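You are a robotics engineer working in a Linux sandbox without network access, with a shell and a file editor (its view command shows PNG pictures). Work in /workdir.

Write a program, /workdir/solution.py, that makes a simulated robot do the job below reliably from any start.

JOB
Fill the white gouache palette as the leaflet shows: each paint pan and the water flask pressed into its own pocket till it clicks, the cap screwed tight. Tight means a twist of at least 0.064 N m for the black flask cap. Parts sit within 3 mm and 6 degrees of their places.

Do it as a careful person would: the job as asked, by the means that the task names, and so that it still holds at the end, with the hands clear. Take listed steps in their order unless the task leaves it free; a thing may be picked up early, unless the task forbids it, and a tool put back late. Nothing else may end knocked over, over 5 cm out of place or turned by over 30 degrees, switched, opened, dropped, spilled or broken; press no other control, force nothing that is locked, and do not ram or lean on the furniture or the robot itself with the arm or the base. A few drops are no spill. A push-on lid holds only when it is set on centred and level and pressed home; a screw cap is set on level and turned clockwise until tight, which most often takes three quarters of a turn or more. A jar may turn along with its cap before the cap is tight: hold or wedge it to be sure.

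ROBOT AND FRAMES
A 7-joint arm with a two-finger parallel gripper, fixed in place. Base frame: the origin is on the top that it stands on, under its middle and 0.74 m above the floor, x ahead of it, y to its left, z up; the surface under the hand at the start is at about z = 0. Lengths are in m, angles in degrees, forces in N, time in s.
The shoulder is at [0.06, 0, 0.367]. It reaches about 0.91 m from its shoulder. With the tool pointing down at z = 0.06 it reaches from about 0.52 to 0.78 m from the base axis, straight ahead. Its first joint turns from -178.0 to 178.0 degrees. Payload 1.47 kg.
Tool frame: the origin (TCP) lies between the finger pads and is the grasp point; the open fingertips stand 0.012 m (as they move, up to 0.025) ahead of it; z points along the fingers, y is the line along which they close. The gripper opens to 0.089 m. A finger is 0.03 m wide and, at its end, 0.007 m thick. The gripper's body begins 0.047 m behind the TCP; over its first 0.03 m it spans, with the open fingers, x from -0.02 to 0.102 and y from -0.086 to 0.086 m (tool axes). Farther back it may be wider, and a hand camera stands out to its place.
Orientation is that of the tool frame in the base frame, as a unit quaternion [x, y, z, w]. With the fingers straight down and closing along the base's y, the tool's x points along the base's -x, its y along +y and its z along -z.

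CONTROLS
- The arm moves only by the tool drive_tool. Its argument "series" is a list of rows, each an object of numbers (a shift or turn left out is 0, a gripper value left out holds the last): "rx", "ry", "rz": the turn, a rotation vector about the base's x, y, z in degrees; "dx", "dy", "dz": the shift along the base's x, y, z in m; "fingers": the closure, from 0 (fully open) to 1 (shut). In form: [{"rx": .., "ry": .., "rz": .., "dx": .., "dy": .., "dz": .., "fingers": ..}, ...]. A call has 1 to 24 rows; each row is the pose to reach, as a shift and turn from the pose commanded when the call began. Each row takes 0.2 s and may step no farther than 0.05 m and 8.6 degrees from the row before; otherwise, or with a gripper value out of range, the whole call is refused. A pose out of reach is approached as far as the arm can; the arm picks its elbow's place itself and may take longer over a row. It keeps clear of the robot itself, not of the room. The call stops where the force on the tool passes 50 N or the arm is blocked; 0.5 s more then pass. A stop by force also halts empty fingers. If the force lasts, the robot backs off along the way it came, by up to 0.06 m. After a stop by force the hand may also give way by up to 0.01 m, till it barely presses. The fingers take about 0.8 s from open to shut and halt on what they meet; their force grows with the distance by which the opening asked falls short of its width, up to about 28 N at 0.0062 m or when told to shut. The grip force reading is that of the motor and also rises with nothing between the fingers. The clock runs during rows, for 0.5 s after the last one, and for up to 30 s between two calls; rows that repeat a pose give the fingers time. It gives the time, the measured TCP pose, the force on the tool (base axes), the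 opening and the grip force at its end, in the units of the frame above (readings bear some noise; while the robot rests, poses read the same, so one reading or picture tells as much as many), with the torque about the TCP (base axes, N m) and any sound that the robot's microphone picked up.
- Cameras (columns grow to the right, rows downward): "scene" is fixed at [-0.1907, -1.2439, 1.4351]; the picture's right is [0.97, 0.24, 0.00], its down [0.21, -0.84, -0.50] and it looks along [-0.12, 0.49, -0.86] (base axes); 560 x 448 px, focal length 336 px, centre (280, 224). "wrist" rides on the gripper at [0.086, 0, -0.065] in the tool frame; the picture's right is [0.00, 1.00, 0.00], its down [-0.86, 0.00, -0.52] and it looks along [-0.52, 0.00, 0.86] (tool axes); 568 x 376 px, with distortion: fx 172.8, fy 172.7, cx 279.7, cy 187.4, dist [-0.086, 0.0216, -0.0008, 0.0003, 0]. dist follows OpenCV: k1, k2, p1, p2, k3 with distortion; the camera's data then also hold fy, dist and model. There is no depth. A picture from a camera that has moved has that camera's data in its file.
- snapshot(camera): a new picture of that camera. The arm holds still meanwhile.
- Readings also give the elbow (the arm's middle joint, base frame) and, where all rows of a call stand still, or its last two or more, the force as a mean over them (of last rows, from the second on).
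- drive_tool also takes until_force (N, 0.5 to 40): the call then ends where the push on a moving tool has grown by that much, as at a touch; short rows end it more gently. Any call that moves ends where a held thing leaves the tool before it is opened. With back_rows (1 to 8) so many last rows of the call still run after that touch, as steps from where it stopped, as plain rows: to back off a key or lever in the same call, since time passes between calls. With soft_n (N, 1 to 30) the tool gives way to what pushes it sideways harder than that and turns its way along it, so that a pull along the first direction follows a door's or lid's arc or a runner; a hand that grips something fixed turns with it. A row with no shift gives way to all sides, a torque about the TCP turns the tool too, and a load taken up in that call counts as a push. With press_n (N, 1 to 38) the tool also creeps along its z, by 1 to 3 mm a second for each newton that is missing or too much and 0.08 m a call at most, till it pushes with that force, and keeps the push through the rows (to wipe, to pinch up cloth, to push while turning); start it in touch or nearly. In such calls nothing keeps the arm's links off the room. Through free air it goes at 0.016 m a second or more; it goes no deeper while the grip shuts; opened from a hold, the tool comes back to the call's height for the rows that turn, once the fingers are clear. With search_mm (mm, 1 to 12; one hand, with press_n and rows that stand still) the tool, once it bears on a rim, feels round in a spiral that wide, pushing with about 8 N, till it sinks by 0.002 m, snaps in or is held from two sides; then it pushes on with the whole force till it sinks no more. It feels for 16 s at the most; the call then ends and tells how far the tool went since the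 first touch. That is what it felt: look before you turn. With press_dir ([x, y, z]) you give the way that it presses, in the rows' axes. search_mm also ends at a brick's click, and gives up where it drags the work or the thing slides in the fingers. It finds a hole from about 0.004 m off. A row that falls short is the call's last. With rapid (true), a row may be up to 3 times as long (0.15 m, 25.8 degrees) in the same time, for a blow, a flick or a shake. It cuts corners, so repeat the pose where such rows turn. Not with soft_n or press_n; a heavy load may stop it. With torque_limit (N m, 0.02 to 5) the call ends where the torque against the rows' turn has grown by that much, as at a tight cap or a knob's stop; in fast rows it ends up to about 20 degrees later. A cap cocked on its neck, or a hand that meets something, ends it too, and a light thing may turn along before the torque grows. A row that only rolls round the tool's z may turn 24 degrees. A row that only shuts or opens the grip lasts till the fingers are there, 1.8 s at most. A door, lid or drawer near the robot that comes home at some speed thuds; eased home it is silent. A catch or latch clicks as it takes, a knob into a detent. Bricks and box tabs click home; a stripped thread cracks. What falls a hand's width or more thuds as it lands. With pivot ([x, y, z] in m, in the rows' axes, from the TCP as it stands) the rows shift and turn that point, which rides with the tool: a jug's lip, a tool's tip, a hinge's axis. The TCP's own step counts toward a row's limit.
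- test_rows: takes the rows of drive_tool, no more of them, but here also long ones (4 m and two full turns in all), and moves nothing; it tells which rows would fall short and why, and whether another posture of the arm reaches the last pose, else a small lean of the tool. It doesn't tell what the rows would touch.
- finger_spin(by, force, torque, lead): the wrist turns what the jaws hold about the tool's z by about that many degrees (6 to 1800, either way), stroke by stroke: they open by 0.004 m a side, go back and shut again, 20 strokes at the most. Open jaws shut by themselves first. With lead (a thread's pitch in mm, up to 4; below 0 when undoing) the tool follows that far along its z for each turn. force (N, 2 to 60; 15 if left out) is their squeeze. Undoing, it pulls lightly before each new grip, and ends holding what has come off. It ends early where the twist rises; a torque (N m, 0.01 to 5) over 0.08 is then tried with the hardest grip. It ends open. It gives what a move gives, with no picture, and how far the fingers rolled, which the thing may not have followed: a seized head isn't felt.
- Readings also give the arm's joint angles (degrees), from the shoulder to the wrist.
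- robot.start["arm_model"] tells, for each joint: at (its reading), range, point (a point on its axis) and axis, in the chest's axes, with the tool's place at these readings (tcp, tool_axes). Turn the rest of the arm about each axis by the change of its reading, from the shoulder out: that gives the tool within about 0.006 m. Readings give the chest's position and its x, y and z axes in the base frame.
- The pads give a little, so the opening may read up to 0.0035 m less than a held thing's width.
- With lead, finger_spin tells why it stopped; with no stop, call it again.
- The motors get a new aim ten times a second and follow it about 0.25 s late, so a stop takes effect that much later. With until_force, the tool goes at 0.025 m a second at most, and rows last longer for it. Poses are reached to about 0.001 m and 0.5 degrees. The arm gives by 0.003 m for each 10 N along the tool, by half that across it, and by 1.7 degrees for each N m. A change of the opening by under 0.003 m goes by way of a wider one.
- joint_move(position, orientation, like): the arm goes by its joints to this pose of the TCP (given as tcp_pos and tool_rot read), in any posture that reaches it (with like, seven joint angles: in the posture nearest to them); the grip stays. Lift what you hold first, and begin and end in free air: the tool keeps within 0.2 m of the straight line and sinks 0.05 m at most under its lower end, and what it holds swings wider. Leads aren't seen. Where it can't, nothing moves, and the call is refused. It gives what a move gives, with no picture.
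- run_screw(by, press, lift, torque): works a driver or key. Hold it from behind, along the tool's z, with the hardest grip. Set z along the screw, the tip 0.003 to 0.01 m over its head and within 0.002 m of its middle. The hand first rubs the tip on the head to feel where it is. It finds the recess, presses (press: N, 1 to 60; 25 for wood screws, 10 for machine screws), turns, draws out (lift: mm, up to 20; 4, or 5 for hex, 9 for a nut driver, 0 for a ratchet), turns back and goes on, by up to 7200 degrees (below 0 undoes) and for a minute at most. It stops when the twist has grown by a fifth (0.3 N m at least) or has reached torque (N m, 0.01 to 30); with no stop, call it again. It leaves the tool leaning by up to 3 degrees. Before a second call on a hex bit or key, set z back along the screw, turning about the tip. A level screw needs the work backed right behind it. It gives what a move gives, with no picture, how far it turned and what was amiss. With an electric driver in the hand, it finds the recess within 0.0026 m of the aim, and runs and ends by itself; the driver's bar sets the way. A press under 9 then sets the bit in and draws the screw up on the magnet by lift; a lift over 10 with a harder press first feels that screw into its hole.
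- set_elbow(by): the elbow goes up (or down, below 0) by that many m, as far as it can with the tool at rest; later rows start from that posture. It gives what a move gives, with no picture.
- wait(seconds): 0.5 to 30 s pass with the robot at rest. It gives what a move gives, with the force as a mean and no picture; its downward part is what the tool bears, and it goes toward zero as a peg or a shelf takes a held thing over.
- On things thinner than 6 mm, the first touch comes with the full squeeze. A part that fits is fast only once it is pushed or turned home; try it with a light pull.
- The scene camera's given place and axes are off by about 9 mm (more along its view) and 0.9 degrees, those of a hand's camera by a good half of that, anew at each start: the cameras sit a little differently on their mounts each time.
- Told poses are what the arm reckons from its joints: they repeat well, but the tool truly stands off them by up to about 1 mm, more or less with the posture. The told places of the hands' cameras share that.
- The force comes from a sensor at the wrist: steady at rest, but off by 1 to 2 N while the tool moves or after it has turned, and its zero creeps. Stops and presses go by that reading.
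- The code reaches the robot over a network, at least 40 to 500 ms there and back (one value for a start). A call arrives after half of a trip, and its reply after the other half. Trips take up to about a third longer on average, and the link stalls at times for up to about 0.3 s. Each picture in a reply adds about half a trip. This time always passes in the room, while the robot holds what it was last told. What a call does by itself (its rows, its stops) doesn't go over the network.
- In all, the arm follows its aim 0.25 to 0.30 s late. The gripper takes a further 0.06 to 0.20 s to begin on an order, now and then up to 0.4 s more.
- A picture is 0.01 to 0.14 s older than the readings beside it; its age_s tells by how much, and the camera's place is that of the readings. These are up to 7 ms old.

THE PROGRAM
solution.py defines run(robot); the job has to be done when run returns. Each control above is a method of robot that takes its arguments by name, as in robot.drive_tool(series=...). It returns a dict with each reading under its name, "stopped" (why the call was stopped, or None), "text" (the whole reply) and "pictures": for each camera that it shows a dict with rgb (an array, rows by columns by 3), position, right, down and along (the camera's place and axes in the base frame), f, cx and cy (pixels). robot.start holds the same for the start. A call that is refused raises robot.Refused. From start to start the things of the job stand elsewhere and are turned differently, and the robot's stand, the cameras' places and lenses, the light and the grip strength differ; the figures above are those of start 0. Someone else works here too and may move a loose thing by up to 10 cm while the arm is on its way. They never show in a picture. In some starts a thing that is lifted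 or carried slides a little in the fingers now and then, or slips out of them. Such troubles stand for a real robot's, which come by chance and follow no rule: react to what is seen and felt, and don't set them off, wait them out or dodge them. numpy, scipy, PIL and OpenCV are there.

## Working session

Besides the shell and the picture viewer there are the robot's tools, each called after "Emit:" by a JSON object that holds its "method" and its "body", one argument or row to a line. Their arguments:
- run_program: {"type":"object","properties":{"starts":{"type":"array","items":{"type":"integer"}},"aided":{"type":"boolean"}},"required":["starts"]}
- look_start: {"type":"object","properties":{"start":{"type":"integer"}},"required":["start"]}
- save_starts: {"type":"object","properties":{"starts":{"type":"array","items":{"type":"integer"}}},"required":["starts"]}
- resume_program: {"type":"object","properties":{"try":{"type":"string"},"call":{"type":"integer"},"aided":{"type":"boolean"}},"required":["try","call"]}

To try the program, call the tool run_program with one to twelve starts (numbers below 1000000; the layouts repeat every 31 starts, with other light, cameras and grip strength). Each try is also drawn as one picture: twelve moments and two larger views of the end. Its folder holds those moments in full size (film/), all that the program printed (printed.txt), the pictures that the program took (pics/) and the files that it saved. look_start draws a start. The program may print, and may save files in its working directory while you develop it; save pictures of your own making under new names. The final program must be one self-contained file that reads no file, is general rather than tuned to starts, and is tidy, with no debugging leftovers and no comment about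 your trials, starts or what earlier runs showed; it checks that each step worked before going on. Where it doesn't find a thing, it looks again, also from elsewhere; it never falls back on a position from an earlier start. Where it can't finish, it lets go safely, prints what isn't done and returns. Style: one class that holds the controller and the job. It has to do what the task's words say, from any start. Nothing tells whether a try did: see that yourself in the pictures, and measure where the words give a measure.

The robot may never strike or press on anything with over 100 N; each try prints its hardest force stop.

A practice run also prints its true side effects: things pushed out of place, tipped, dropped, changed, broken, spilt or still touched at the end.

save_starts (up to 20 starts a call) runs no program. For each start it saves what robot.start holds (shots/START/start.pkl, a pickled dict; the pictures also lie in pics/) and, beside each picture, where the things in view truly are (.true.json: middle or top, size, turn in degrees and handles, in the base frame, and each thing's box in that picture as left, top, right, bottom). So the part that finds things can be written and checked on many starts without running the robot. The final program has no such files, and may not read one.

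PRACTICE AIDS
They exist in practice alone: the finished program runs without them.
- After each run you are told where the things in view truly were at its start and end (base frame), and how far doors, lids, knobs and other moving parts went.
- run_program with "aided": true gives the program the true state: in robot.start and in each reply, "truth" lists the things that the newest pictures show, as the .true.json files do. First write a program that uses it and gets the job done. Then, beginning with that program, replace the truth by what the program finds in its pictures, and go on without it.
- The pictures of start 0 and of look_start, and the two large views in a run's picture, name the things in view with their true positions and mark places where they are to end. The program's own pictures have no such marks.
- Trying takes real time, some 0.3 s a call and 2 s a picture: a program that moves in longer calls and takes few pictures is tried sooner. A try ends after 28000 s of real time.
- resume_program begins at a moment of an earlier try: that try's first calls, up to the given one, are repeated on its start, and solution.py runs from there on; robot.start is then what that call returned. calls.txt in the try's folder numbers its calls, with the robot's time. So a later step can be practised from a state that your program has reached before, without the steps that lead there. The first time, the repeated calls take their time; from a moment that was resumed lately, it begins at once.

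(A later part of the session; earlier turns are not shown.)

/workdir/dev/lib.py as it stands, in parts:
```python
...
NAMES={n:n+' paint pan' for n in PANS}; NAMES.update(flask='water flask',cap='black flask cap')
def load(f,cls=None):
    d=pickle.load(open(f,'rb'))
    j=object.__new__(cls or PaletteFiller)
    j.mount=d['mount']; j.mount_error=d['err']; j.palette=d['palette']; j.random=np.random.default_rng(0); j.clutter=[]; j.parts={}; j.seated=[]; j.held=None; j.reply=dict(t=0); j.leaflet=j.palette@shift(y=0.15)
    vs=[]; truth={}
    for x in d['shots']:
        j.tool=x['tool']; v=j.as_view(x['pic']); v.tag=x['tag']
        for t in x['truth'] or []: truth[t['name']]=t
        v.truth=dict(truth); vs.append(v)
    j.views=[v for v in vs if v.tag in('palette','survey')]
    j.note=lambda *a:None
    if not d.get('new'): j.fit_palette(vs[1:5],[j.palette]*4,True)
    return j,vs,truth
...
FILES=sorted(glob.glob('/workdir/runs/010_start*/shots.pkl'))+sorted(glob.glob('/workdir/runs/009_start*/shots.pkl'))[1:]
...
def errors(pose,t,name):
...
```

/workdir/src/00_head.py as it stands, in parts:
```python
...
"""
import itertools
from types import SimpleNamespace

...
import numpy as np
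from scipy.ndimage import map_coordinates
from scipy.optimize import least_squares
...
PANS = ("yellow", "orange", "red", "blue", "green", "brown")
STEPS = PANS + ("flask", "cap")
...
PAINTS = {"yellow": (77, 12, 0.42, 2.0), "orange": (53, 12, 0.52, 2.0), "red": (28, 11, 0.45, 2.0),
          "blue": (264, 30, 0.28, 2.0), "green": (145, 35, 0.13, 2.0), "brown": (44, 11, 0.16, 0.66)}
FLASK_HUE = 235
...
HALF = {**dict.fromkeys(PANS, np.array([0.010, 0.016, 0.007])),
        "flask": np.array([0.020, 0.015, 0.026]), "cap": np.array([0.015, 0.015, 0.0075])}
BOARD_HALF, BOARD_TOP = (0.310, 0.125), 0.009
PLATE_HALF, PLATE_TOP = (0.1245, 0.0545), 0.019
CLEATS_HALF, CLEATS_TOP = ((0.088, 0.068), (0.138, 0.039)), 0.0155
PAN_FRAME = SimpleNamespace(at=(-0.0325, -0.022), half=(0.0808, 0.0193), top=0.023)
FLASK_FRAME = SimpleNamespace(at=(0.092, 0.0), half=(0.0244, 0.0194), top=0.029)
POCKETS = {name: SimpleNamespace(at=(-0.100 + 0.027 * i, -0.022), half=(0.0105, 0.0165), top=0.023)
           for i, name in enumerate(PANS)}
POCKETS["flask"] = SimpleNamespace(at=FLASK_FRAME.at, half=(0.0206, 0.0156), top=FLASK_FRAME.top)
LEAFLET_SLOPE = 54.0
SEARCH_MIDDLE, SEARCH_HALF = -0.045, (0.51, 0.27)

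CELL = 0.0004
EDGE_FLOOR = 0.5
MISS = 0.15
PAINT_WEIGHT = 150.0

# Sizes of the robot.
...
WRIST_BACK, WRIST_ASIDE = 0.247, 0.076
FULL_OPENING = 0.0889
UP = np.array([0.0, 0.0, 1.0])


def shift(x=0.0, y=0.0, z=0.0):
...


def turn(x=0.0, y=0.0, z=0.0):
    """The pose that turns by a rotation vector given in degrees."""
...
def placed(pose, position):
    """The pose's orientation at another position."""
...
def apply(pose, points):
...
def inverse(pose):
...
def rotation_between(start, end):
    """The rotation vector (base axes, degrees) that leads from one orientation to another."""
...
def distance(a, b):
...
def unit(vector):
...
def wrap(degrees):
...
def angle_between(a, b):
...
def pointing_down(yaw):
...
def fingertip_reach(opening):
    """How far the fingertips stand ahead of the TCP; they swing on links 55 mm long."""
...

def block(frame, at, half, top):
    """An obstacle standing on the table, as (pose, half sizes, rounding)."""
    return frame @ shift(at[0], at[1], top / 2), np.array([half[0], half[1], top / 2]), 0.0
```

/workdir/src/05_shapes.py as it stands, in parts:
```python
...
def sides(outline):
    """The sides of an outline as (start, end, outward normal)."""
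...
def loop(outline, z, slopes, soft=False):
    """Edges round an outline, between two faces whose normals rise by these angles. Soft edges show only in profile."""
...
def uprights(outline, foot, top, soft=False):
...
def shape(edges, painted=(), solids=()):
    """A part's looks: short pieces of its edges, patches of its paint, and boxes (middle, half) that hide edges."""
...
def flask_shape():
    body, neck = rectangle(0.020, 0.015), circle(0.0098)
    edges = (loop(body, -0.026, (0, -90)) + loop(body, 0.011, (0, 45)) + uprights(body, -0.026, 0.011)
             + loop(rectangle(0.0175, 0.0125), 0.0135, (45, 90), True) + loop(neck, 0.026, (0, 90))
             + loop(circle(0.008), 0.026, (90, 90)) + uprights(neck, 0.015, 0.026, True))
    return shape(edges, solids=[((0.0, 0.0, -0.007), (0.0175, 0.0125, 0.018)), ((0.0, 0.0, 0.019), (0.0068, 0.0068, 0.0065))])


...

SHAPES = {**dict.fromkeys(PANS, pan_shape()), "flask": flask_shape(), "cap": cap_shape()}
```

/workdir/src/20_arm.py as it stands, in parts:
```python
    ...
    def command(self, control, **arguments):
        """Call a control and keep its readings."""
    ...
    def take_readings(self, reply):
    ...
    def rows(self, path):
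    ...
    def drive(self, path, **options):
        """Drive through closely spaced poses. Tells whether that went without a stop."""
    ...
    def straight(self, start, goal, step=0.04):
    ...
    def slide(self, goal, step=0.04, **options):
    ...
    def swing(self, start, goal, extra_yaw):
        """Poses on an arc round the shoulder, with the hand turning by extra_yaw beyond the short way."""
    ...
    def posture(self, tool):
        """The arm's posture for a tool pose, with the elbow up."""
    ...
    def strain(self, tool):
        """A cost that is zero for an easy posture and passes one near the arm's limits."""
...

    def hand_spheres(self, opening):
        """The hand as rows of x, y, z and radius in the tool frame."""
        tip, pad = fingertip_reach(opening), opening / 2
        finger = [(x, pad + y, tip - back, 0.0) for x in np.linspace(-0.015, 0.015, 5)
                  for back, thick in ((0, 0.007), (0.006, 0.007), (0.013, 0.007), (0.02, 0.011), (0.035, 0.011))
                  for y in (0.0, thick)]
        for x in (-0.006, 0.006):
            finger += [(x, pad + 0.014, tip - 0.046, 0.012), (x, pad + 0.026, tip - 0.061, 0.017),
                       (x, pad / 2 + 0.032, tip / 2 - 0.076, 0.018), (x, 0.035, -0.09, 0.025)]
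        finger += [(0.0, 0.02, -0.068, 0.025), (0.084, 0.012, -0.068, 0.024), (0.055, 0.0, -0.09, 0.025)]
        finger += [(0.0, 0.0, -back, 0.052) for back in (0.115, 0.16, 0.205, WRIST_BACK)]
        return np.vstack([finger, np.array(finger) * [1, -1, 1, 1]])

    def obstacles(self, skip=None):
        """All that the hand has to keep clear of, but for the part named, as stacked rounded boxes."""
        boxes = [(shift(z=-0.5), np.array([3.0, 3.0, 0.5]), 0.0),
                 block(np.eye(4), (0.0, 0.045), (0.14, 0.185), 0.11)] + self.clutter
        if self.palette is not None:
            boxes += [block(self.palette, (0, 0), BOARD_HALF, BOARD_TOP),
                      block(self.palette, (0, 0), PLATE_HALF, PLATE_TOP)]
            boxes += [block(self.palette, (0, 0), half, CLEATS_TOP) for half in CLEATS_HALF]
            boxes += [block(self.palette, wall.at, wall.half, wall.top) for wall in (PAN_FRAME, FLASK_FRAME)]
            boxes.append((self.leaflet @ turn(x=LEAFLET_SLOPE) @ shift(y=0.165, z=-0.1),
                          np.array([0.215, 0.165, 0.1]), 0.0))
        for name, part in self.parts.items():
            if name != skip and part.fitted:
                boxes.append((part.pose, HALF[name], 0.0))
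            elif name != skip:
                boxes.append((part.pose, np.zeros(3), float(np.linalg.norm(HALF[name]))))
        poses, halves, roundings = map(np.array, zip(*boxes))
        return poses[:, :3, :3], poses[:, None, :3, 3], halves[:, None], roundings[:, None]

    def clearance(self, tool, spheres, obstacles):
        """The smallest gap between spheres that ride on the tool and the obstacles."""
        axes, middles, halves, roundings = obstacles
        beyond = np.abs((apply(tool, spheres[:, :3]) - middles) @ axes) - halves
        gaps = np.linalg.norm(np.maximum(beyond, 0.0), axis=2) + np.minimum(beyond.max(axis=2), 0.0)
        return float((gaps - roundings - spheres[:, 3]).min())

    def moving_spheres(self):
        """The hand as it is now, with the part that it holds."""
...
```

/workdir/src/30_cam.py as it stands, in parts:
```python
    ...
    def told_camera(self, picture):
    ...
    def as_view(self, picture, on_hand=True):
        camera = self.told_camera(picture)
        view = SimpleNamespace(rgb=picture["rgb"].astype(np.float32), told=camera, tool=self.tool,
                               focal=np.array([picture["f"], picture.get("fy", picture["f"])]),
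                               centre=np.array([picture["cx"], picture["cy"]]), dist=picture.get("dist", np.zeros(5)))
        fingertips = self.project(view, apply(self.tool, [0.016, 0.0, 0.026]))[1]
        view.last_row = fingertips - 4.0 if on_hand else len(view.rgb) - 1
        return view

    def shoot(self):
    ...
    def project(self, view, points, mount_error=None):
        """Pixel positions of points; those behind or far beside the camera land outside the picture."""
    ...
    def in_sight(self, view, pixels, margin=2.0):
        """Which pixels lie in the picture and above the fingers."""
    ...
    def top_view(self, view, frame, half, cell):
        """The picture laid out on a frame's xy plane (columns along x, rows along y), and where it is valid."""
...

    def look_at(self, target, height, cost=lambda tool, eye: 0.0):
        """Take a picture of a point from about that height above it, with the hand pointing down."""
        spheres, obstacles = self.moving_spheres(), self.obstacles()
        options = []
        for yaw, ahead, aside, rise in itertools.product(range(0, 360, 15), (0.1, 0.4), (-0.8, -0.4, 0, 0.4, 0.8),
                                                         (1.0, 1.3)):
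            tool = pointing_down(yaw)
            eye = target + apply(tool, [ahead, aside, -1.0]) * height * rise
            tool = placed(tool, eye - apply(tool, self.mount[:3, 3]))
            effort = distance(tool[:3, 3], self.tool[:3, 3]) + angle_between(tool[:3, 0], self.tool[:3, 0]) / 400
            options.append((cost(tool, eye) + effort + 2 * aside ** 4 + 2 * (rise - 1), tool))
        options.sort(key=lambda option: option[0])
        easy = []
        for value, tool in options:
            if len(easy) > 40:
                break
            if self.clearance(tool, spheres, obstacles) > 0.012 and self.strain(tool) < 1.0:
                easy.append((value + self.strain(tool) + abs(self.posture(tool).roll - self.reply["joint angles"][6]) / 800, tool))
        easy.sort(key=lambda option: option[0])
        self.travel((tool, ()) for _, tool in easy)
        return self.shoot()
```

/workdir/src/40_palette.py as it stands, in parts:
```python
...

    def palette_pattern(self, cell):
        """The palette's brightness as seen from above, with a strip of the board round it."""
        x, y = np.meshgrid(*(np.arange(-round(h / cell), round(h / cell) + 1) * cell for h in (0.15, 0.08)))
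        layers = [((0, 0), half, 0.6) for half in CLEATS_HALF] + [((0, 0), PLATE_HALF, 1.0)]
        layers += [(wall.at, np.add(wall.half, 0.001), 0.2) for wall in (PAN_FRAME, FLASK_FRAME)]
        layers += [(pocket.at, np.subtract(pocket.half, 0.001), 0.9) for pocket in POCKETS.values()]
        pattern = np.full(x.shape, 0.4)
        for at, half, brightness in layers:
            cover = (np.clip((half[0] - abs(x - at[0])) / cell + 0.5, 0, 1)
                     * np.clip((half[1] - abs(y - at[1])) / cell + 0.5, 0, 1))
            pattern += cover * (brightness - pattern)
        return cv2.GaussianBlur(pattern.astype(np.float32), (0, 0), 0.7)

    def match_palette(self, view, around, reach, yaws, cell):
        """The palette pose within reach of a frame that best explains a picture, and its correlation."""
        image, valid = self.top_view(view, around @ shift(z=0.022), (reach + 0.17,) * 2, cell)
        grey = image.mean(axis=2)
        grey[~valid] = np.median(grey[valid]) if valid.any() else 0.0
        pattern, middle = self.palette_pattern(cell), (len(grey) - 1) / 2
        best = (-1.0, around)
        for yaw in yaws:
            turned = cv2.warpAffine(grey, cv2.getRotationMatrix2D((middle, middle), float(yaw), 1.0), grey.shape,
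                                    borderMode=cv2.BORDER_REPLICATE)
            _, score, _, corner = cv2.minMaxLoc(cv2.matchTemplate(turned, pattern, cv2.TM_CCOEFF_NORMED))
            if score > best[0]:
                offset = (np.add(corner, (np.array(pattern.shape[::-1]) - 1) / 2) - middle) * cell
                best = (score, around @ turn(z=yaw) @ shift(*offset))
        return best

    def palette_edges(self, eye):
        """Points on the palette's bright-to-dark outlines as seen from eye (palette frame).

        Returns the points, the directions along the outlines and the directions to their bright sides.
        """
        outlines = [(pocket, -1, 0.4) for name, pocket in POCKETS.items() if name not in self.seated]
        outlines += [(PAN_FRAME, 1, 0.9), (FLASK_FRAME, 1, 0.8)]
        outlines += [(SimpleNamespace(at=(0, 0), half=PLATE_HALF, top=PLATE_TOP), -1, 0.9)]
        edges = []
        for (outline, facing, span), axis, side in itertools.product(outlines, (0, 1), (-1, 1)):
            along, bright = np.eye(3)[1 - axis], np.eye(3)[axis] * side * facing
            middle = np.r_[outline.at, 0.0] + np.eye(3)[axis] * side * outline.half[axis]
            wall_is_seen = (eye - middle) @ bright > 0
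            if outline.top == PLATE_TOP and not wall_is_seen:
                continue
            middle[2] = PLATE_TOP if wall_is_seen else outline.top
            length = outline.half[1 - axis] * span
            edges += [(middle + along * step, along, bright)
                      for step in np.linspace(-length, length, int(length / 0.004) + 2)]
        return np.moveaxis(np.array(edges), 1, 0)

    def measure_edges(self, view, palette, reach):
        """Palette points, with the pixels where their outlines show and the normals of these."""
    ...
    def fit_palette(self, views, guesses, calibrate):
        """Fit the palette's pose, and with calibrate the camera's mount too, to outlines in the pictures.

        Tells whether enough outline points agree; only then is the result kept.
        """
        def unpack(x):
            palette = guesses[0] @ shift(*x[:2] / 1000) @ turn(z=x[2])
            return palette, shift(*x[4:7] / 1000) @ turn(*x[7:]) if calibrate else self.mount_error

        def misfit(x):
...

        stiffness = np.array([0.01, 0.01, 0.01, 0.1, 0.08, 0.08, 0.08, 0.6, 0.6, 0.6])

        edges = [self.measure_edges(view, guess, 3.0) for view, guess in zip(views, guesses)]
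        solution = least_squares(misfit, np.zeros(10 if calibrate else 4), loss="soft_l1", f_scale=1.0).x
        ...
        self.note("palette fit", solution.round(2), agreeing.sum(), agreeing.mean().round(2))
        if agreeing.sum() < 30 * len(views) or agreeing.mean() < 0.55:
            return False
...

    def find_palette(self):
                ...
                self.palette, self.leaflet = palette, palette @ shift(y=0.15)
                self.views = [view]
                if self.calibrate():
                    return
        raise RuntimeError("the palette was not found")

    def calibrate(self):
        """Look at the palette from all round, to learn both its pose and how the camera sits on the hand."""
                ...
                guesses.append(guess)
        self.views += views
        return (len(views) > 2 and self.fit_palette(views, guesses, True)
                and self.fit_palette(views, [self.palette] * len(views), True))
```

View /workdir/v.png

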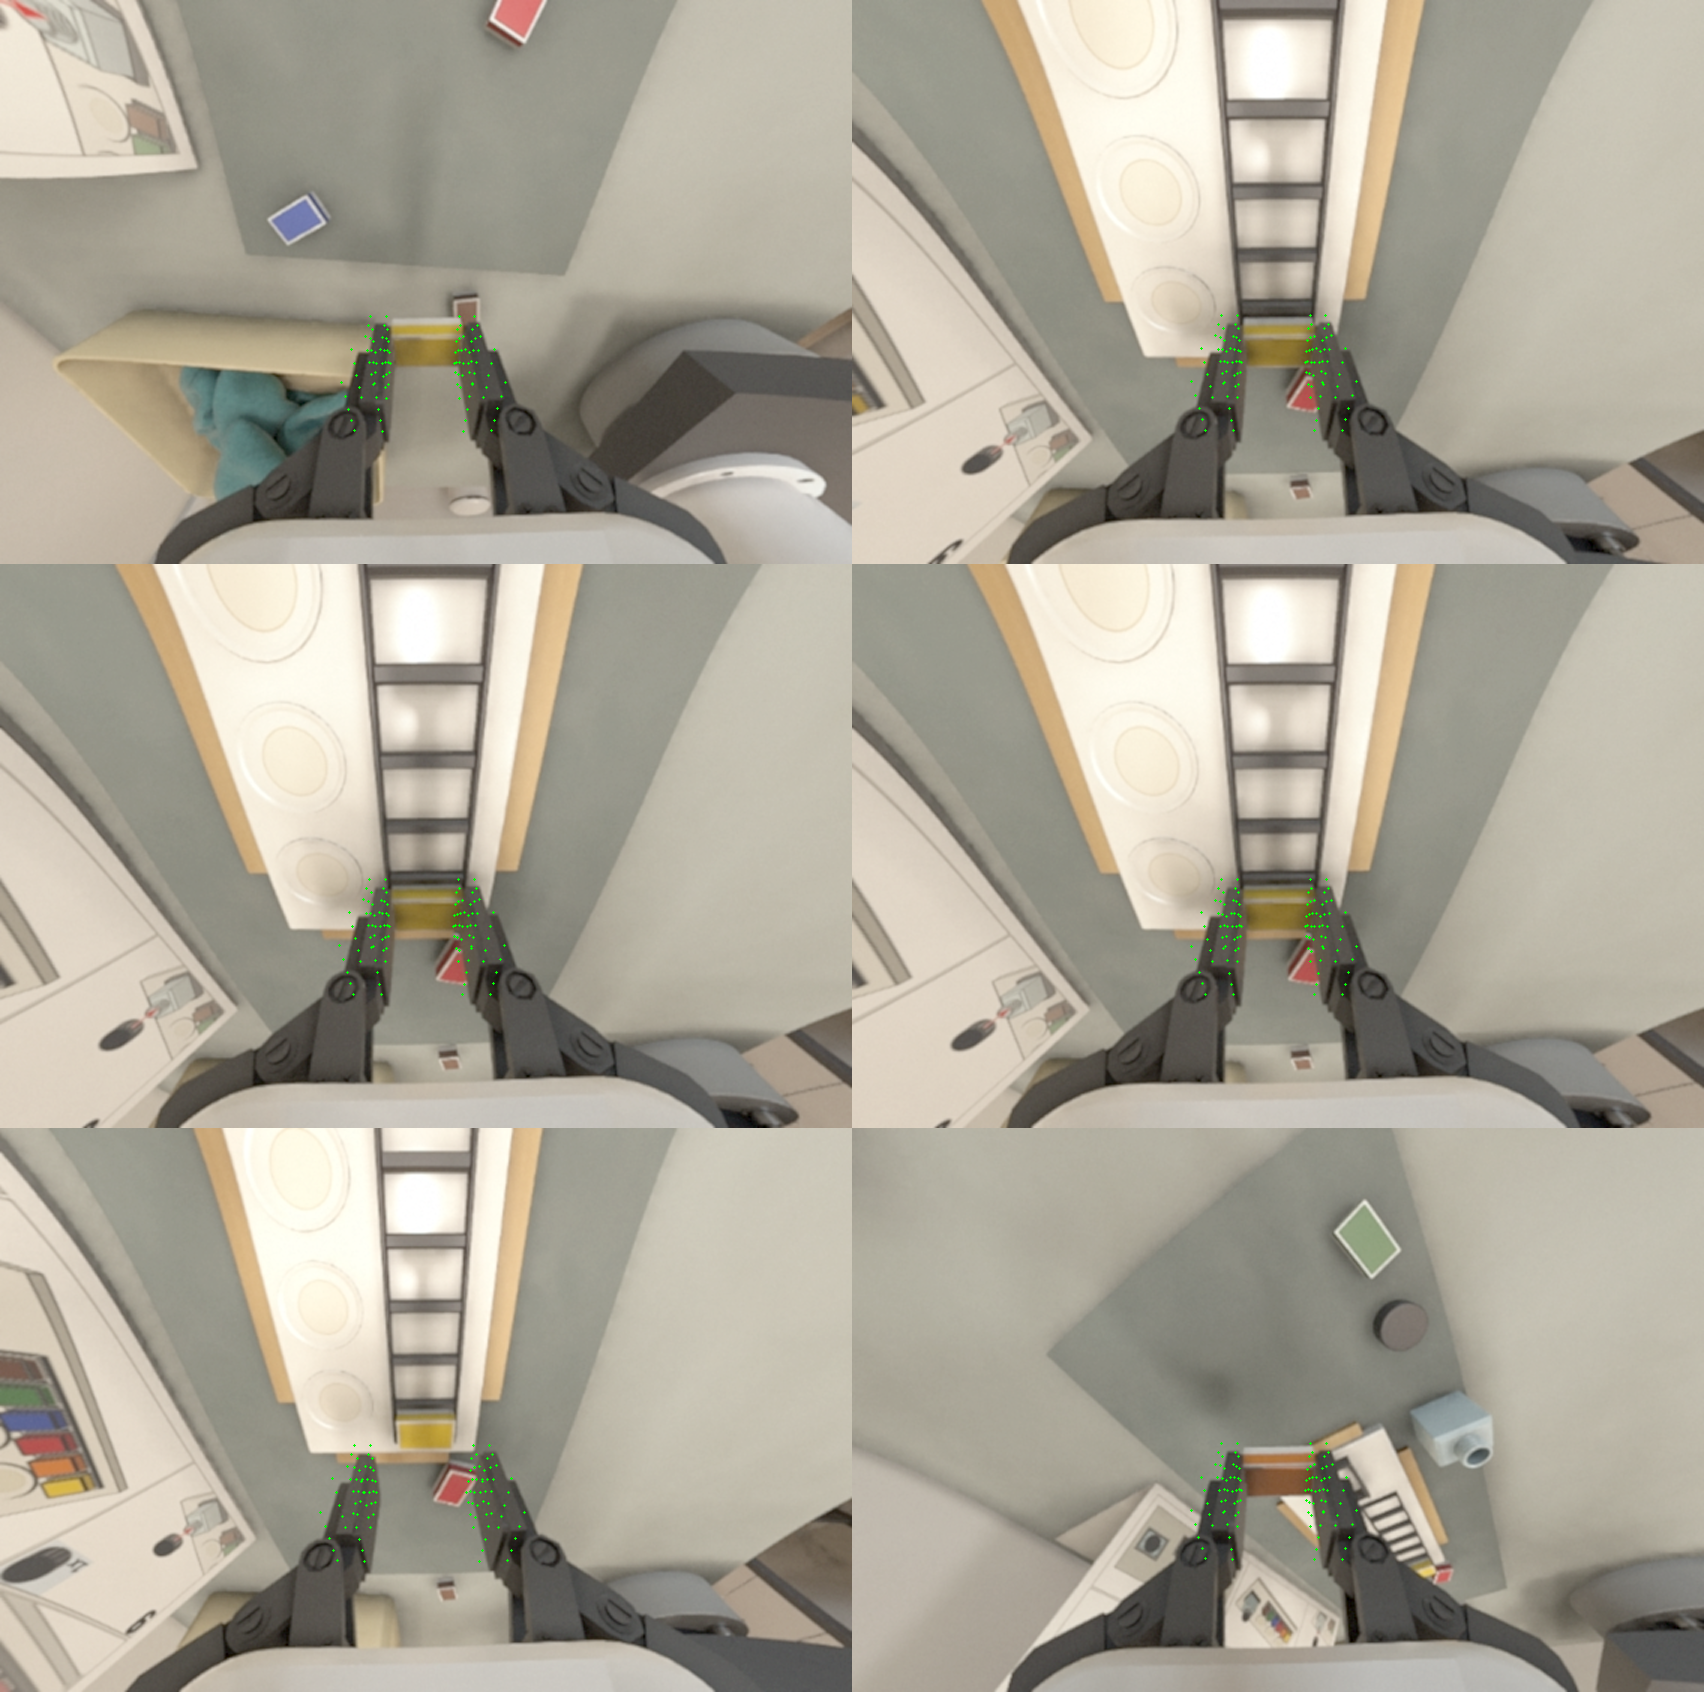

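```bash
cd /workdir && python - <<'E'
p='src/00_head.py'; s=open(p).read()
s=s.replace("import itertools\n","import heapq\nimport itertools\n")
s=s.replace("""CELL = 0.0004
EDGE_FLOOR = 0.5
MISS = 0.15
PAINT_WEIGHT = 150.0
""","""# Fitting: a close-up's pixel size, the cost of an edge that does not show, and the worth of paint against edges.
CELL, MISSING_EDGE, PAINT_WORTH = 0.0004, 0.15, 150.0
""")
s=s.replace("LEAFLET_SLOPE = 54.0\n","LEAFLET_HALF, LEAFLET_SLOPE = (0.210, 0.165), 54.0\nGRIP_LEVEL = {**dict.fromkeys(PANS, -0.0003), \"flask\": -0.004, \"cap\": -0.002}\nFLASK_SHOULDER = 0.011\n")
s=s.replace('''def block(frame, at, half, top):
    """An obstacle standing on the table, as (pose, half sizes, rounding)."""
    return frame @ shift(at[0], at[1], top / 2), np.array([half[0], half[1], top / 2]), 0.0
''','''def block(frame, at, half, top, foot=0.0, margin=0.0):
    """An upright obstacle, as (pose, half sizes, margin)."""
    return frame @ shift(at[0], at[1], (top + foot) / 2), np.array([half[0], half[1], (top - foot) / 2]), margin


def hidden(points, eyes, middle, half):
    """Which points a box hides from each of the eyes."""
    rays = eyes[:, None] - points + 1e-9
    centre, spread = (middle - points) / rays, np.abs(half / rays)
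    enter, leave = (centre - spread).max(axis=2), (centre + spread).min(axis=2)
    return (enter < leave) & (leave > 0) & (enter < 1)


def cheapest_first(options, surcharge):
    """Yield (cost, option) pairs by rising cost, working out the slow surcharges only as far as needed."""
    waiting = []
    for number, (cost, option) in enumerate(sorted(options, key=lambda pair: pair[0])):
        while waiting and waiting[0][0] <= cost:
            yield heapq.heappop(waiting)[::2]
        total = cost + surcharge(option)
        if np.isfinite(total):
            heapq.heappush(waiting, (total, number, option))
    yield from (entry[::2] for entry in sorted(waiting))
''')
open(p,'w').write(s)
E
cat > src/10_class.py <<'E'
class PaletteFiller:
    """Finds the palette and its loose parts, and fits the parts in the leaflet's order."""

    def __init__(self, robot):
        self.robot = robot
        self.random = np.random.default_rng(0)
        self.sounds = []
        self.take_readings(robot.start)
        self.mount = inverse(self.tool) @ self.told_camera(robot.start["pictures"]["wrist"])
        self.mount_error = np.eye(4)
        self.white = None
        self.palette = None
        self.leaflet = None
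        self.clutter_map = None
        self.clutter = []
        self.parts = {}
        self.last_seen = {}
        self.seated = []
        self.held = None
        self.failed_grasps = []

    def require(self, condition, complaint):
        if not condition:
            raise RuntimeError(complaint)

    def note(self, *words):
        print(f"[{self.reply['t']:.0f}]", *words)

E
python - <<'E'
p='/workdir/src/20_arm.py'; s=open(p).read()
a=s.index("    def hand_spheres(self"); 
s=s[:a]+'''    def hand_spheres(self, opening):
        """The hand and wrist as rows of x, y, z and radius in the tool frame."""
        tip, pad = fingertip_reach(opening), opening / 2
        half = [(x, pad + y, tip - back, 0.0) for x in np.linspace(-0.015, 0.015, 5)
                for back, thick in ((0, 0.007), (0.006, 0.007), (0.013, 0.007), (0.02, 0.011), (0.035, 0.011))
                for y in (0.0, thick)]
        for x in (-0.006, 0.006):
            half += [(x, pad + 0.014, tip - 0.046, 0.012), (x, pad + 0.026, tip - 0.061, 0.017),
                     (x, pad / 2 + 0.032, tip / 2 - 0.076, 0.018), (x, 0.035, -0.09, 0.025)]
        half += [(0.0, 0.02, -0.068, 0.025), (0.084, 0.012, -0.068, 0.024)]
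        middle = [(0.055, 0.0, -0.09, 0.025), (0.0, 0.0, -0.115, 0.052), (0.0, 0.0, -0.16, 0.052),
                  (0.0, 0.0, -WRIST_BACK, WRIST_ASIDE + 0.04)]
        return np.vstack([half, np.array(half) * [1, -1, 1, 1], middle])

    def moving_spheres(self):
        """The hand as it is now, with the part that it holds."""
        spheres = self.hand_spheres(self.reply["gripper_width"])
        if self.held:
            outline = np.array(list(itertools.product((-1, 0, 1), repeat=3))) * HALF[self.held.name]
            spheres = np.vstack([spheres, np.c_[apply(self.held.in_hand, outline), np.zeros(27)]])
        return spheres

    def obstacles(self, skip=None):
        """All that the hand has to keep clear of, but for the part named, as stacked boxes with margins."""
        boxes = [block(np.eye(4), (0, 0), (3, 3), 0.0, foot=-1.0)] + STAND + self.clutter
        if self.palette is not None:
            boxes += [block(self.palette, (0, 0), BOARD_HALF, BOARD_TOP, foot=-0.1),
                      block(self.palette, (0, 0), PLATE_HALF, PLATE_TOP)]
            boxes += [block(self.palette, (0, 0), half, CLEATS_TOP) for half in CLEATS_HALF]
            boxes += [block(self.palette, wall.at, wall.half, wall.top) for wall in (PAN_FRAME, FLASK_FRAME)]
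            boxes.append(block(self.leaflet @ turn(x=LEAFLET_SLOPE), (0, LEAFLET_HALF[1]),
                               np.add(LEAFLET_HALF, (0.015, 0.0)), 0.0, foot=-0.2, margin=0.005))
        boxes += [(pose, HALF[name], 0.0) for name, pose in self.parts.items() if name != skip]
        poses, halves, margins = map(np.array, zip(*boxes))
        return poses[:, :3, :3], poses[:, None, :3, 3], halves[:, None], margins[:, None]

    def clearance(self, tool, spheres, obstacles):
        """The smallest gap between spheres that ride on the tool and the obstacles."""
        axes, middles, halves, margins = obstacles
        beyond = np.abs((apply(tool, spheres[:, :3]) - middles) @ axes) - halves
        gaps = np.linalg.norm(np.maximum(beyond, 0.0), axis=2) + np.minimum(beyond.max(axis=2), 0.0)
        return float((gaps - margins - spheres[:, 3]).min())

    def in_reach(self, path):
        sample = path[::-1][::len(path) // 24 + 1][::-1]
        try:
            return "fall short" not in self.robot.test_rows(series=self.rows(sample))["text"]
        except self.robot.Refused:
            return False

    def drawn_back(self, tool, height):
        """The pose that the tool has once it has backed up along its axis to that height."""
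        return tool @ shift(z=max(height - tool[2, 3], 0.0) / min(tool[2, 2], -0.3))

    def route(self, goal, then=()):
        """The lowest clear path (back, across, forward) to goal from where the poses in `then` can be reached."""
        spheres, obstacles = self.moving_spheres(), self.obstacles()

        def last_roll(extra_yaw):
            poses = [self.tool] + self.swing(self.tool, goal, extra_yaw)
            rolls = [self.reply["joint angles"][6]] + [self.posture(pose).roll for pose in poses[::-2][::-1]]
            return abs(np.unwrap(rolls, period=360.0)[-1])

        def is_clear(path, gap):
            return all(self.clearance(pose, spheres, obstacles) > gap
                       for start, end in zip(path, path[1:]) for pose in self.straight(start, end, 0.012))

        nearby = (distance(self.tool[:3, 3], goal[:3, 3]) < 0.03
                  and np.linalg.norm(rotation_between(self.tool, goal)) < 15.0)
        lowest = max(self.tool[2, 3], goal[2, 3], 0.0 if self.held or nearby else CRUISE_HEIGHT)
        extra_yaw, tests = min((0.0, -360.0, 360.0), key=last_roll), 0
        for height in lowest + np.array([0.0, 0.012, 0.025, 0.05, 0.08, 0.12, 0.17, 0.23]):
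            start, end = self.drawn_back(self.tool, height), self.drawn_back(goal, height)
            across = self.swing(start, end, extra_yaw)
            if is_clear([start] + across, 0.008) and is_clear([end, goal], 0.0):
                path = self.straight(self.tool, start) + across + self.straight(end, goal)
                if self.in_reach(path + list(then)):
                    return path
                tests += 1
                if tests == 2:
                    break
        return None

    def raise_elbow(self, roll):
        """Back off into free air, and there move by the joints to the elbow-up posture with that roll."""
        spheres, obstacles = self.moving_spheres(), self.obstacles()
        for back in np.arange(0.0, 0.25, 0.03):
            raised = self.tool @ shift(z=-back)
            goal = raised @ turn(z=roll - self.posture(raised).roll)
            if min(self.clearance(raised @ turn(z=way), spheres, obstacles) for way in range(0, 360, 30)) > 0.04:
                self.slide(raised)
                try:
                    self.command("joint_move", position=goal[:3, 3].tolist(), like=self.posture(goal).joints.tolist(),
                                 orientation=Rotation.from_matrix(goal[:3, :3]).as_quat().tolist())
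                except self.robot.Refused:
                    self.note("joint move refused")
                return

    def centre_arm(self):
        """Take the hand out into free air at an easy reach, from where most poses can be got to."""
        self.raise_elbow(float(np.clip(self.reply["joint angles"][6], -150.0, 150.0)))
        outward = unit((self.palette[:3, 3] if self.palette is not None else self.tool[:3, 3]) * [1, 1, 0])
        easy = placed(pointing_down(np.degrees(np.arctan2(-outward[1], -outward[0]))), outward * 0.45 + UP * 0.2)
        path = self.route(easy)
        if path and self.drive(path):
            self.raise_elbow(0.0)

    def travel(self, goals):
        """Go to the first of the (pose, poses to follow, label) that there is a route to, and return its label."""
        if abs(self.reply["joint angles"][2]) > 25.0 and not self.held:
            self.raise_elbow(float(np.clip(self.reply["joint angles"][6], -150.0, 150.0)))
        goals = iter(goals)
        first = list(itertools.islice(goals, 3))
        for batch in (first, itertools.chain(first, itertools.islice(goals, 40))):
            for goal, then, label in batch:
                path = self.route(goal, then)
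                if path:
                    self.require(self.drive(path), f"the arm was stopped on its way ({self.reply['stopped']})")
                    return label
            if batch is first and first:
                self.note("centring the arm")
                self.centre_arm()
        raise RuntimeError("there is no clear way for the arm")

    def set_opening(self, opening):
        self.command("drive_tool", series=[{"fingers": float(np.clip(1 - opening / FULL_OPENING, 0, 1))}])

'''
open(p,'w').write(s)
p='/workdir/src/00_head.py'; s=open(p).read()
s=s.replace("FULL_OPENING = 0.0889\n","FULL_OPENING = 0.0889\nCRUISE_HEIGHT = 0.105\n")
open(p,'w').write(s)
p='/workdir/src/05_shapes.py'; s=open(p).read()
s=s.replace('''SHAPES = {''','''STAND = [block(np.eye(4), (0.0, 0.041), (0.138, 0.177), 0.102, foot=0.066, margin=0.002),
         block(np.eye(4), (0.0, 0.0), (0.11, 0.11), 0.066), block(np.eye(4), (-0.095, 0.17), (0.04, 0.04), 1.0)]
SHAPES = {''')
s=s.replace("loop(body, 0.011, (0, 45)) + uprights(body, -0.026, 0.011)","loop(body, FLASK_SHOULDER, (0, 45)) + uprights(body, -0.026, FLASK_SHOULDER)")
open(p,'w').write(s)

p='/workdir/src/30_cam.py'; s=open(p).read()
s=s.replace('''        fingertips = self.project(view, apply(self.tool, [0.016, 0.0, 0.026]))[1]
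        view.last_row = fingertips - 4.0 if on_hand else len(view.rgb) - 1
''','''        in_the_way = [[0.016, 0.0, 0.026]]
        if self.held:
            in_the_way += list(apply(self.held.in_hand, SHAPES[self.held.name].points))
        view.last_row = self.project(view, apply(self.tool, in_the_way))[:, 1].min() - 3.0 if on_hand else len(view.rgb)
''')
a=s.index("    def look_at(self")
s=s[:a]+'''    def blocked(self, eye, target, size, obstacles):
        """Whether something stands between an eye and a thing of that size."""
        shares = np.linspace(0.3, 0.9, 7)[:, None]
        return self.clearance(np.eye(4), np.c_[target + (eye - target) * shares, size * (1 - shares)], obstacles) < 0

    def look_at(self, target, height, cost=lambda tool, eye: 0.0):
        """Take a picture of a point from about that height above it, with the hand pointing down."""
        spheres, obstacles = self.moving_spheres(), self.obstacles()
        options = []
        for yaw, ahead, aside, rise in itertools.product(range(0, 360, 15), (0.1, 0.4), (-0.8, -0.4, 0, 0.4, 0.8),
                                                         (1.0, 1.3)):
            tool = pointing_down(yaw)
            eye = target + apply(tool, [ahead, aside, -1.0]) * height * rise
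            tool = placed(tool, eye - apply(tool, self.mount[:3, 3]))
            effort = distance(tool[:3, 3], self.tool[:3, 3]) + angle_between(tool[:3, 0], self.tool[:3, 0]) / 400
            options.append((cost(tool, eye) + effort + 2 * aside ** 4 + 2 * (rise - 1), (tool, eye)))

        def surcharge(option):
            tool, eye = option
            if self.strain(tool) > 1.0 or self.clearance(tool, spheres, obstacles) < 0.015:
                return np.inf
            return (2 * self.strain(tool) + abs(self.posture(tool).roll - self.reply["joint angles"][6]) / 800
                    + 5.0 * self.blocked(eye, target, 0.025, obstacles))

        self.travel((tool, (), None) for _, (tool, _) in cheapest_first(options, surcharge))
        return self.shoot()

'''
open(p,'w').write(s)

p='/workdir/src/40_palette.py'; s=open(p).read()
s=s.replace('''        return np.moveaxis(np.array(edges), 1, 0)
''','''        edges = np.array(edges)
        for name in self.seated:
            middle = apply(inverse(self.palette), self.seat(name)[:3, 3])
            edges = edges[~hidden(edges[:, 0], eye[None], middle, HALF[name] + 0.0015)[0]]
        return np.moveaxis(edges, 1, 0)
''')
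s=s.replace('''    def palette_pattern(self''','''    def seat(self, name):
        """Where a part belongs; the cap's place is with its thread just resting on the flask's."""
        if name == "cap":
            return self.seat("flask") @ shift(z=CAP_REST)
        return self.palette @ shift(*POCKETS[name].at, PLATE_TOP + HALF[name][2])

    def palette_pattern(self''')
s=s.replace('''        stiffness = np.array([0.01, 0.01, 0.01, 0.1, 0.08, 0.08, 0.08, 0.6, 0.6, 0.6])

        edges = [self.measure_edges(view, guess, 3.0)''','''        stiffness = np.array([0.01, 0.01, 0.01, 0.1, 0.08, 0.08, 0.08, 0.6, 0.6, 0.6] if calibrate else [0.1, 0.1, 0.3, 0.3])
        edges = [self.measure_edges(view, guess, 3.0)''')
s=s.replace("agreeing.sum() < 30 * len(views)","agreeing.sum() < 20 * len(views)")
s=s.replace('''                self.views = [view]
                if self.calibrate():
                    return
''','''                views = self.calibrate()
                if views:
                    return [view] + views
''')
s=s.replace('''        self.views += views
        return (len(views) > 2 and self.fit_palette(views, guesses, True)
                and self.fit_palette(views, [self.palette] * len(views), True))
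''','''        fitted = (len(views) > 2 and self.fit_palette(views, guesses, True)
                  and self.fit_palette(views, [self.palette] * len(views), True))
        return views if fitted else []
''')
s=s.replace("around @ shift(z=0.022)","around @ shift(z=0.021)")
open(p,'w').write(s)
p='/workdir/src/00_head.py'; s=open(p).read()
s=s.replace("FLASK_SHOULDER = 0.011\n","FLASK_SHOULDER, CAP_REST = 0.011, 0.027\n")
open(p,'w').write(s)
E
cat > src/50_detect.py <<'E'

    # ------------------------------------------------------------------ surroundings

    def balance_white(self, views):
        """Take the light's colour from the grey board, and its strength from the white palette."""
        def typical(at, half):
            tops = [self.top_view(view, self.palette @ at, half, 0.004) for view in views]
            return np.median(np.vstack([image[valid] for image, valid in tops]), axis=0)

        grey = typical(shift(z=BOARD_TOP), (BOARD_HALF[0], 0.18))
        self.white = grey / grey.mean() * typical(shift(y=0.02, z=PLATE_TOP), (0.06, 0.025)).mean()

    def tones(self, image):
        """Lightness, saturation and hue."""
        red, green, blue = np.moveaxis(image / self.white, -1, 0)
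        light = (red + green + blue) / 3 + 0.02
        colour = ((red - green) / np.sqrt(2) + 1j * (red + green - 2 * blue) / np.sqrt(6)) / light
        return light, np.abs(colour), np.angle(colour, deg=True)

    def table_grid(self, cell):
        """The palette-frame x and y of the cells that top views of the whole work area have."""
        return np.meshgrid(*(np.arange(-round(h / cell), round(h / cell) + 1) * cell for h in WORK_AREA))

    def blend(self, views, height, cell, measure):
        """The mean of a measure taken on top views of the work area, the nearer views counting more."""
        x, y = self.table_grid(cell)
        total, weights = 0.0, 0.02
        for view in views:
            image, valid = self.top_view(view, self.palette @ shift(z=height), WORK_AREA, cell)
            eye = apply(inverse(self.palette), self.eye(view)) - UP * height
            weight = (0.1 * eye[2] ** 2 / ((x - eye[0]) ** 2 + (y - eye[1]) ** 2 + eye[2] ** 2) ** 2) ** 2
            weight *= cv2.erode(valid.astype(np.uint8), np.ones((9, 9)))
            total, weights = total + weight * measure(image), weights + weight
        return (total / weights).astype(np.float32)

    def find_leaflet(self, views):
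        """Place the leaflet by the bright edge of its foot, which runs behind the board. It stays where it is unseen."""
        def foot_edge(image):
            light = np.log(cv2.blur(image.mean(axis=2), (5, 1)) + 5.0)
            return np.clip(np.roll(light, -1, axis=0) - np.roll(light, 2, axis=0), 0.0, 0.2) - 0.1

        cell = 0.002
        x, y = self.table_grid(cell)
        evidence = np.where(y > BOARD_HALF[1] + 0.007, self.blend(views, 0.0, cell, foot_edge), np.float32(-0.03))
        middle, known = (np.array(x.shape[::-1]) - 1) / 2, inverse(self.palette) @ self.leaflet
        options = []
        for yaw in np.arange(-15.0, 15.1, 0.5):
            turned = cv2.warpAffine(evidence, cv2.getRotationMatrix2D(tuple(middle), yaw, 1.0), x.shape[::-1])
            last = apply(turn(z=-yaw), known[:3, 3])
            change = (np.abs(x - last[0]) + 3 * np.abs(y - last[1])
                      + angle_between(known[:3, 0], turn(z=yaw)[:3, 0]) / 200)
            score = cv2.blur(turned, (round(2 * LEAFLET_HALF[0] / cell), 1)) - 0.05 * change - y * 0.03
            best = np.unravel_index(score.argmax(), score.shape)
            options.append((score[best], yaw, x[best], y[best]))
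        _, yaw, *place = max(options)
        self.leaflet = self.palette @ turn(z=yaw) @ shift(*place)

    def find_clutter(self, views):
        """Keep boxes round all large coloured things on the grey table."""
        cell = 0.005
        x, y = self.table_grid(cell)
        coloured = self.blend(views, 0.0, cell, lambda image: np.where(self.tones(image)[1] > 0.14, 1.0, -1.5))
        before = coloured if self.clutter_map is None else self.clutter_map
        self.clutter_map = np.where(np.abs(coloured) > 0.3, coloured, before)
        mask = ((self.clutter_map > 0) & ((np.abs(x) > BOARD_HALF[0]) | (y < -BOARD_HALF[1]))).astype(np.uint8)
        mask = cv2.morphologyEx(cv2.medianBlur(mask, 3), cv2.MORPH_OPEN, cv2.getStructuringElement(cv2.MORPH_ELLIPSE, (11, 11)))
        self.clutter = []
        for outline in cv2.findContours(mask, cv2.RETR_EXTERNAL, cv2.CHAIN_APPROX_SIMPLE)[0]:
            middle, size, yaw = cv2.minAreaRect(outline)
            frame, half = self.palette @ shift(*np.multiply(middle, cell) - WORK_AREA) @ turn(z=yaw), np.multiply(size, cell / 2)
            self.clutter += [block(frame, (0, 0), half, 0.06, margin=0.005),
                             block(frame, (0, 0), np.maximum(half - 0.025, 0.0), 0.11, margin=0.005)]

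    # ------------------------------------------------------------------ spotting the parts

    def likeness(self, name, image):
        """How much each pixel looks like a part. For flask and cap only the differences count."""
        light, saturation, hue = self.tones(image)
        if name == "cap":
            return -1.2 * np.log(light) - 5.0 * np.maximum(saturation - 0.08, 0.0)
        if name == "flask":
            tint = saturation * np.cos(np.radians(hue - FLASK_HUE))
            return np.log(light) + 4.0 * np.clip(tint, -0.05, 0.15) - 4.0 * np.maximum(saturation - 0.22, 0.0)
        paint, tolerance, least, most = PAINTS[name]
        return (np.exp(-(wrap(hue - paint) / tolerance) ** 4) * np.clip(3 * saturation / least - 2.2, 0, 1)
                * np.clip((most - saturation) / 0.1, 0, 1))

    def sightings(self, name, views):
        """Places where something of a part's size and colour stands out in the pictures, the likeliest first."""
        cell, size, height = 0.003, float(np.linalg.norm(HALF[name])), BOARD_TOP / 2 + HALF[name][2]
        ring = [np.round(turn(z=bearing)[:2, 0] * (size + 0.012) / cell).astype(int) for bearing in range(0, 360, 30)]

        def standing_out(image):
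            likeness = self.likeness(name, cv2.GaussianBlur(image, (0, 0), 0.7)).astype(np.float32)
            middle, near = (cv2.GaussianBlur(likeness, (0, 0), blur / cell) for blur in (0.3 * size, 0.004))
            return np.clip(middle - np.sort([np.roll(near, step, axis=(0, 1)) for step in ring], axis=0)[-3], -0.2, 1.0)

        response = self.blend(views, height + 0.3 * HALF[name][2], cell, standing_out)
        x, y = self.table_grid(cell)
        response[(np.abs(x) < PLATE_HALF[0]) & (np.abs(y) < PLATE_HALF[1])] *= 1.0 if name in PANS else 0.3
        peaks = (response == cv2.dilate(response, np.ones((13, 13)))) & (response > 0.05)
        places = apply(self.palette, np.c_[x[peaks], y[peaks], np.full(peaks.sum(), height)])[np.argsort(-response[peaks])]
        return [place for place in places if self.is_vacant(name, place)]

    def is_vacant(self, name, place):
        """Whether a part could be at a place: in front of the leaflet, and where no other thing is known to be."""
        x, y, _ = apply(inverse(self.leaflet), place)
        return (not (abs(x) < LEAFLET_HALF[0] + 0.02 and y > -0.003)
                and all(distance(place[:2], pose[:2, 3]) > 0.017 for other, pose in self.parts.items() if other != name)
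                and all((np.abs(apply(inverse(pose), place)) > half)[:2].any() for pose, half, _ in self.clutter + STAND[1:]))
E
cat > src/55_fit.py <<'E'

    # ------------------------------------------------------------------ fitting a part's pose

    def close_up(self, name, view, middle):
        """A picture redrawn as if it had been aimed at a point, with maps of its edges and its paint.

        Edges are kept as complex numbers with twice their angle, so that their two sides count alike.
        """
        eye = self.eye(view)
        along = unit(middle - eye)
        right = unit(np.cross(view.told[:3, 1], along))
        camera = shift(*eye)
        camera[:3, :3] = np.c_[right, np.cross(along, right), along]
        depth, reach = distance(eye, middle), np.linalg.norm(HALF[name]) + 0.022
        pixel = depth / view.focal[0] / CELL
        image = self.top_view(view, placed(camera, middle), (reach, reach), CELL)[0]
        image = cv2.GaussianBlur(image, (0, 0), 0.45 * pixel)
        grey = image.mean(axis=2)
        gain = pixel / np.sqrt(cv2.GaussianBlur(grey, (0, 0), 6 * pixel) + 20)
        slope_y, slope_x = np.gradient((2 * image - grey[..., None]) * gain[..., None], axis=(0, 1))
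        doubled = ((slope_x + 1j * slope_y) ** 2).sum(axis=2)
        strength = np.sqrt(np.abs(doubled)).astype(np.float32) + 1e-6
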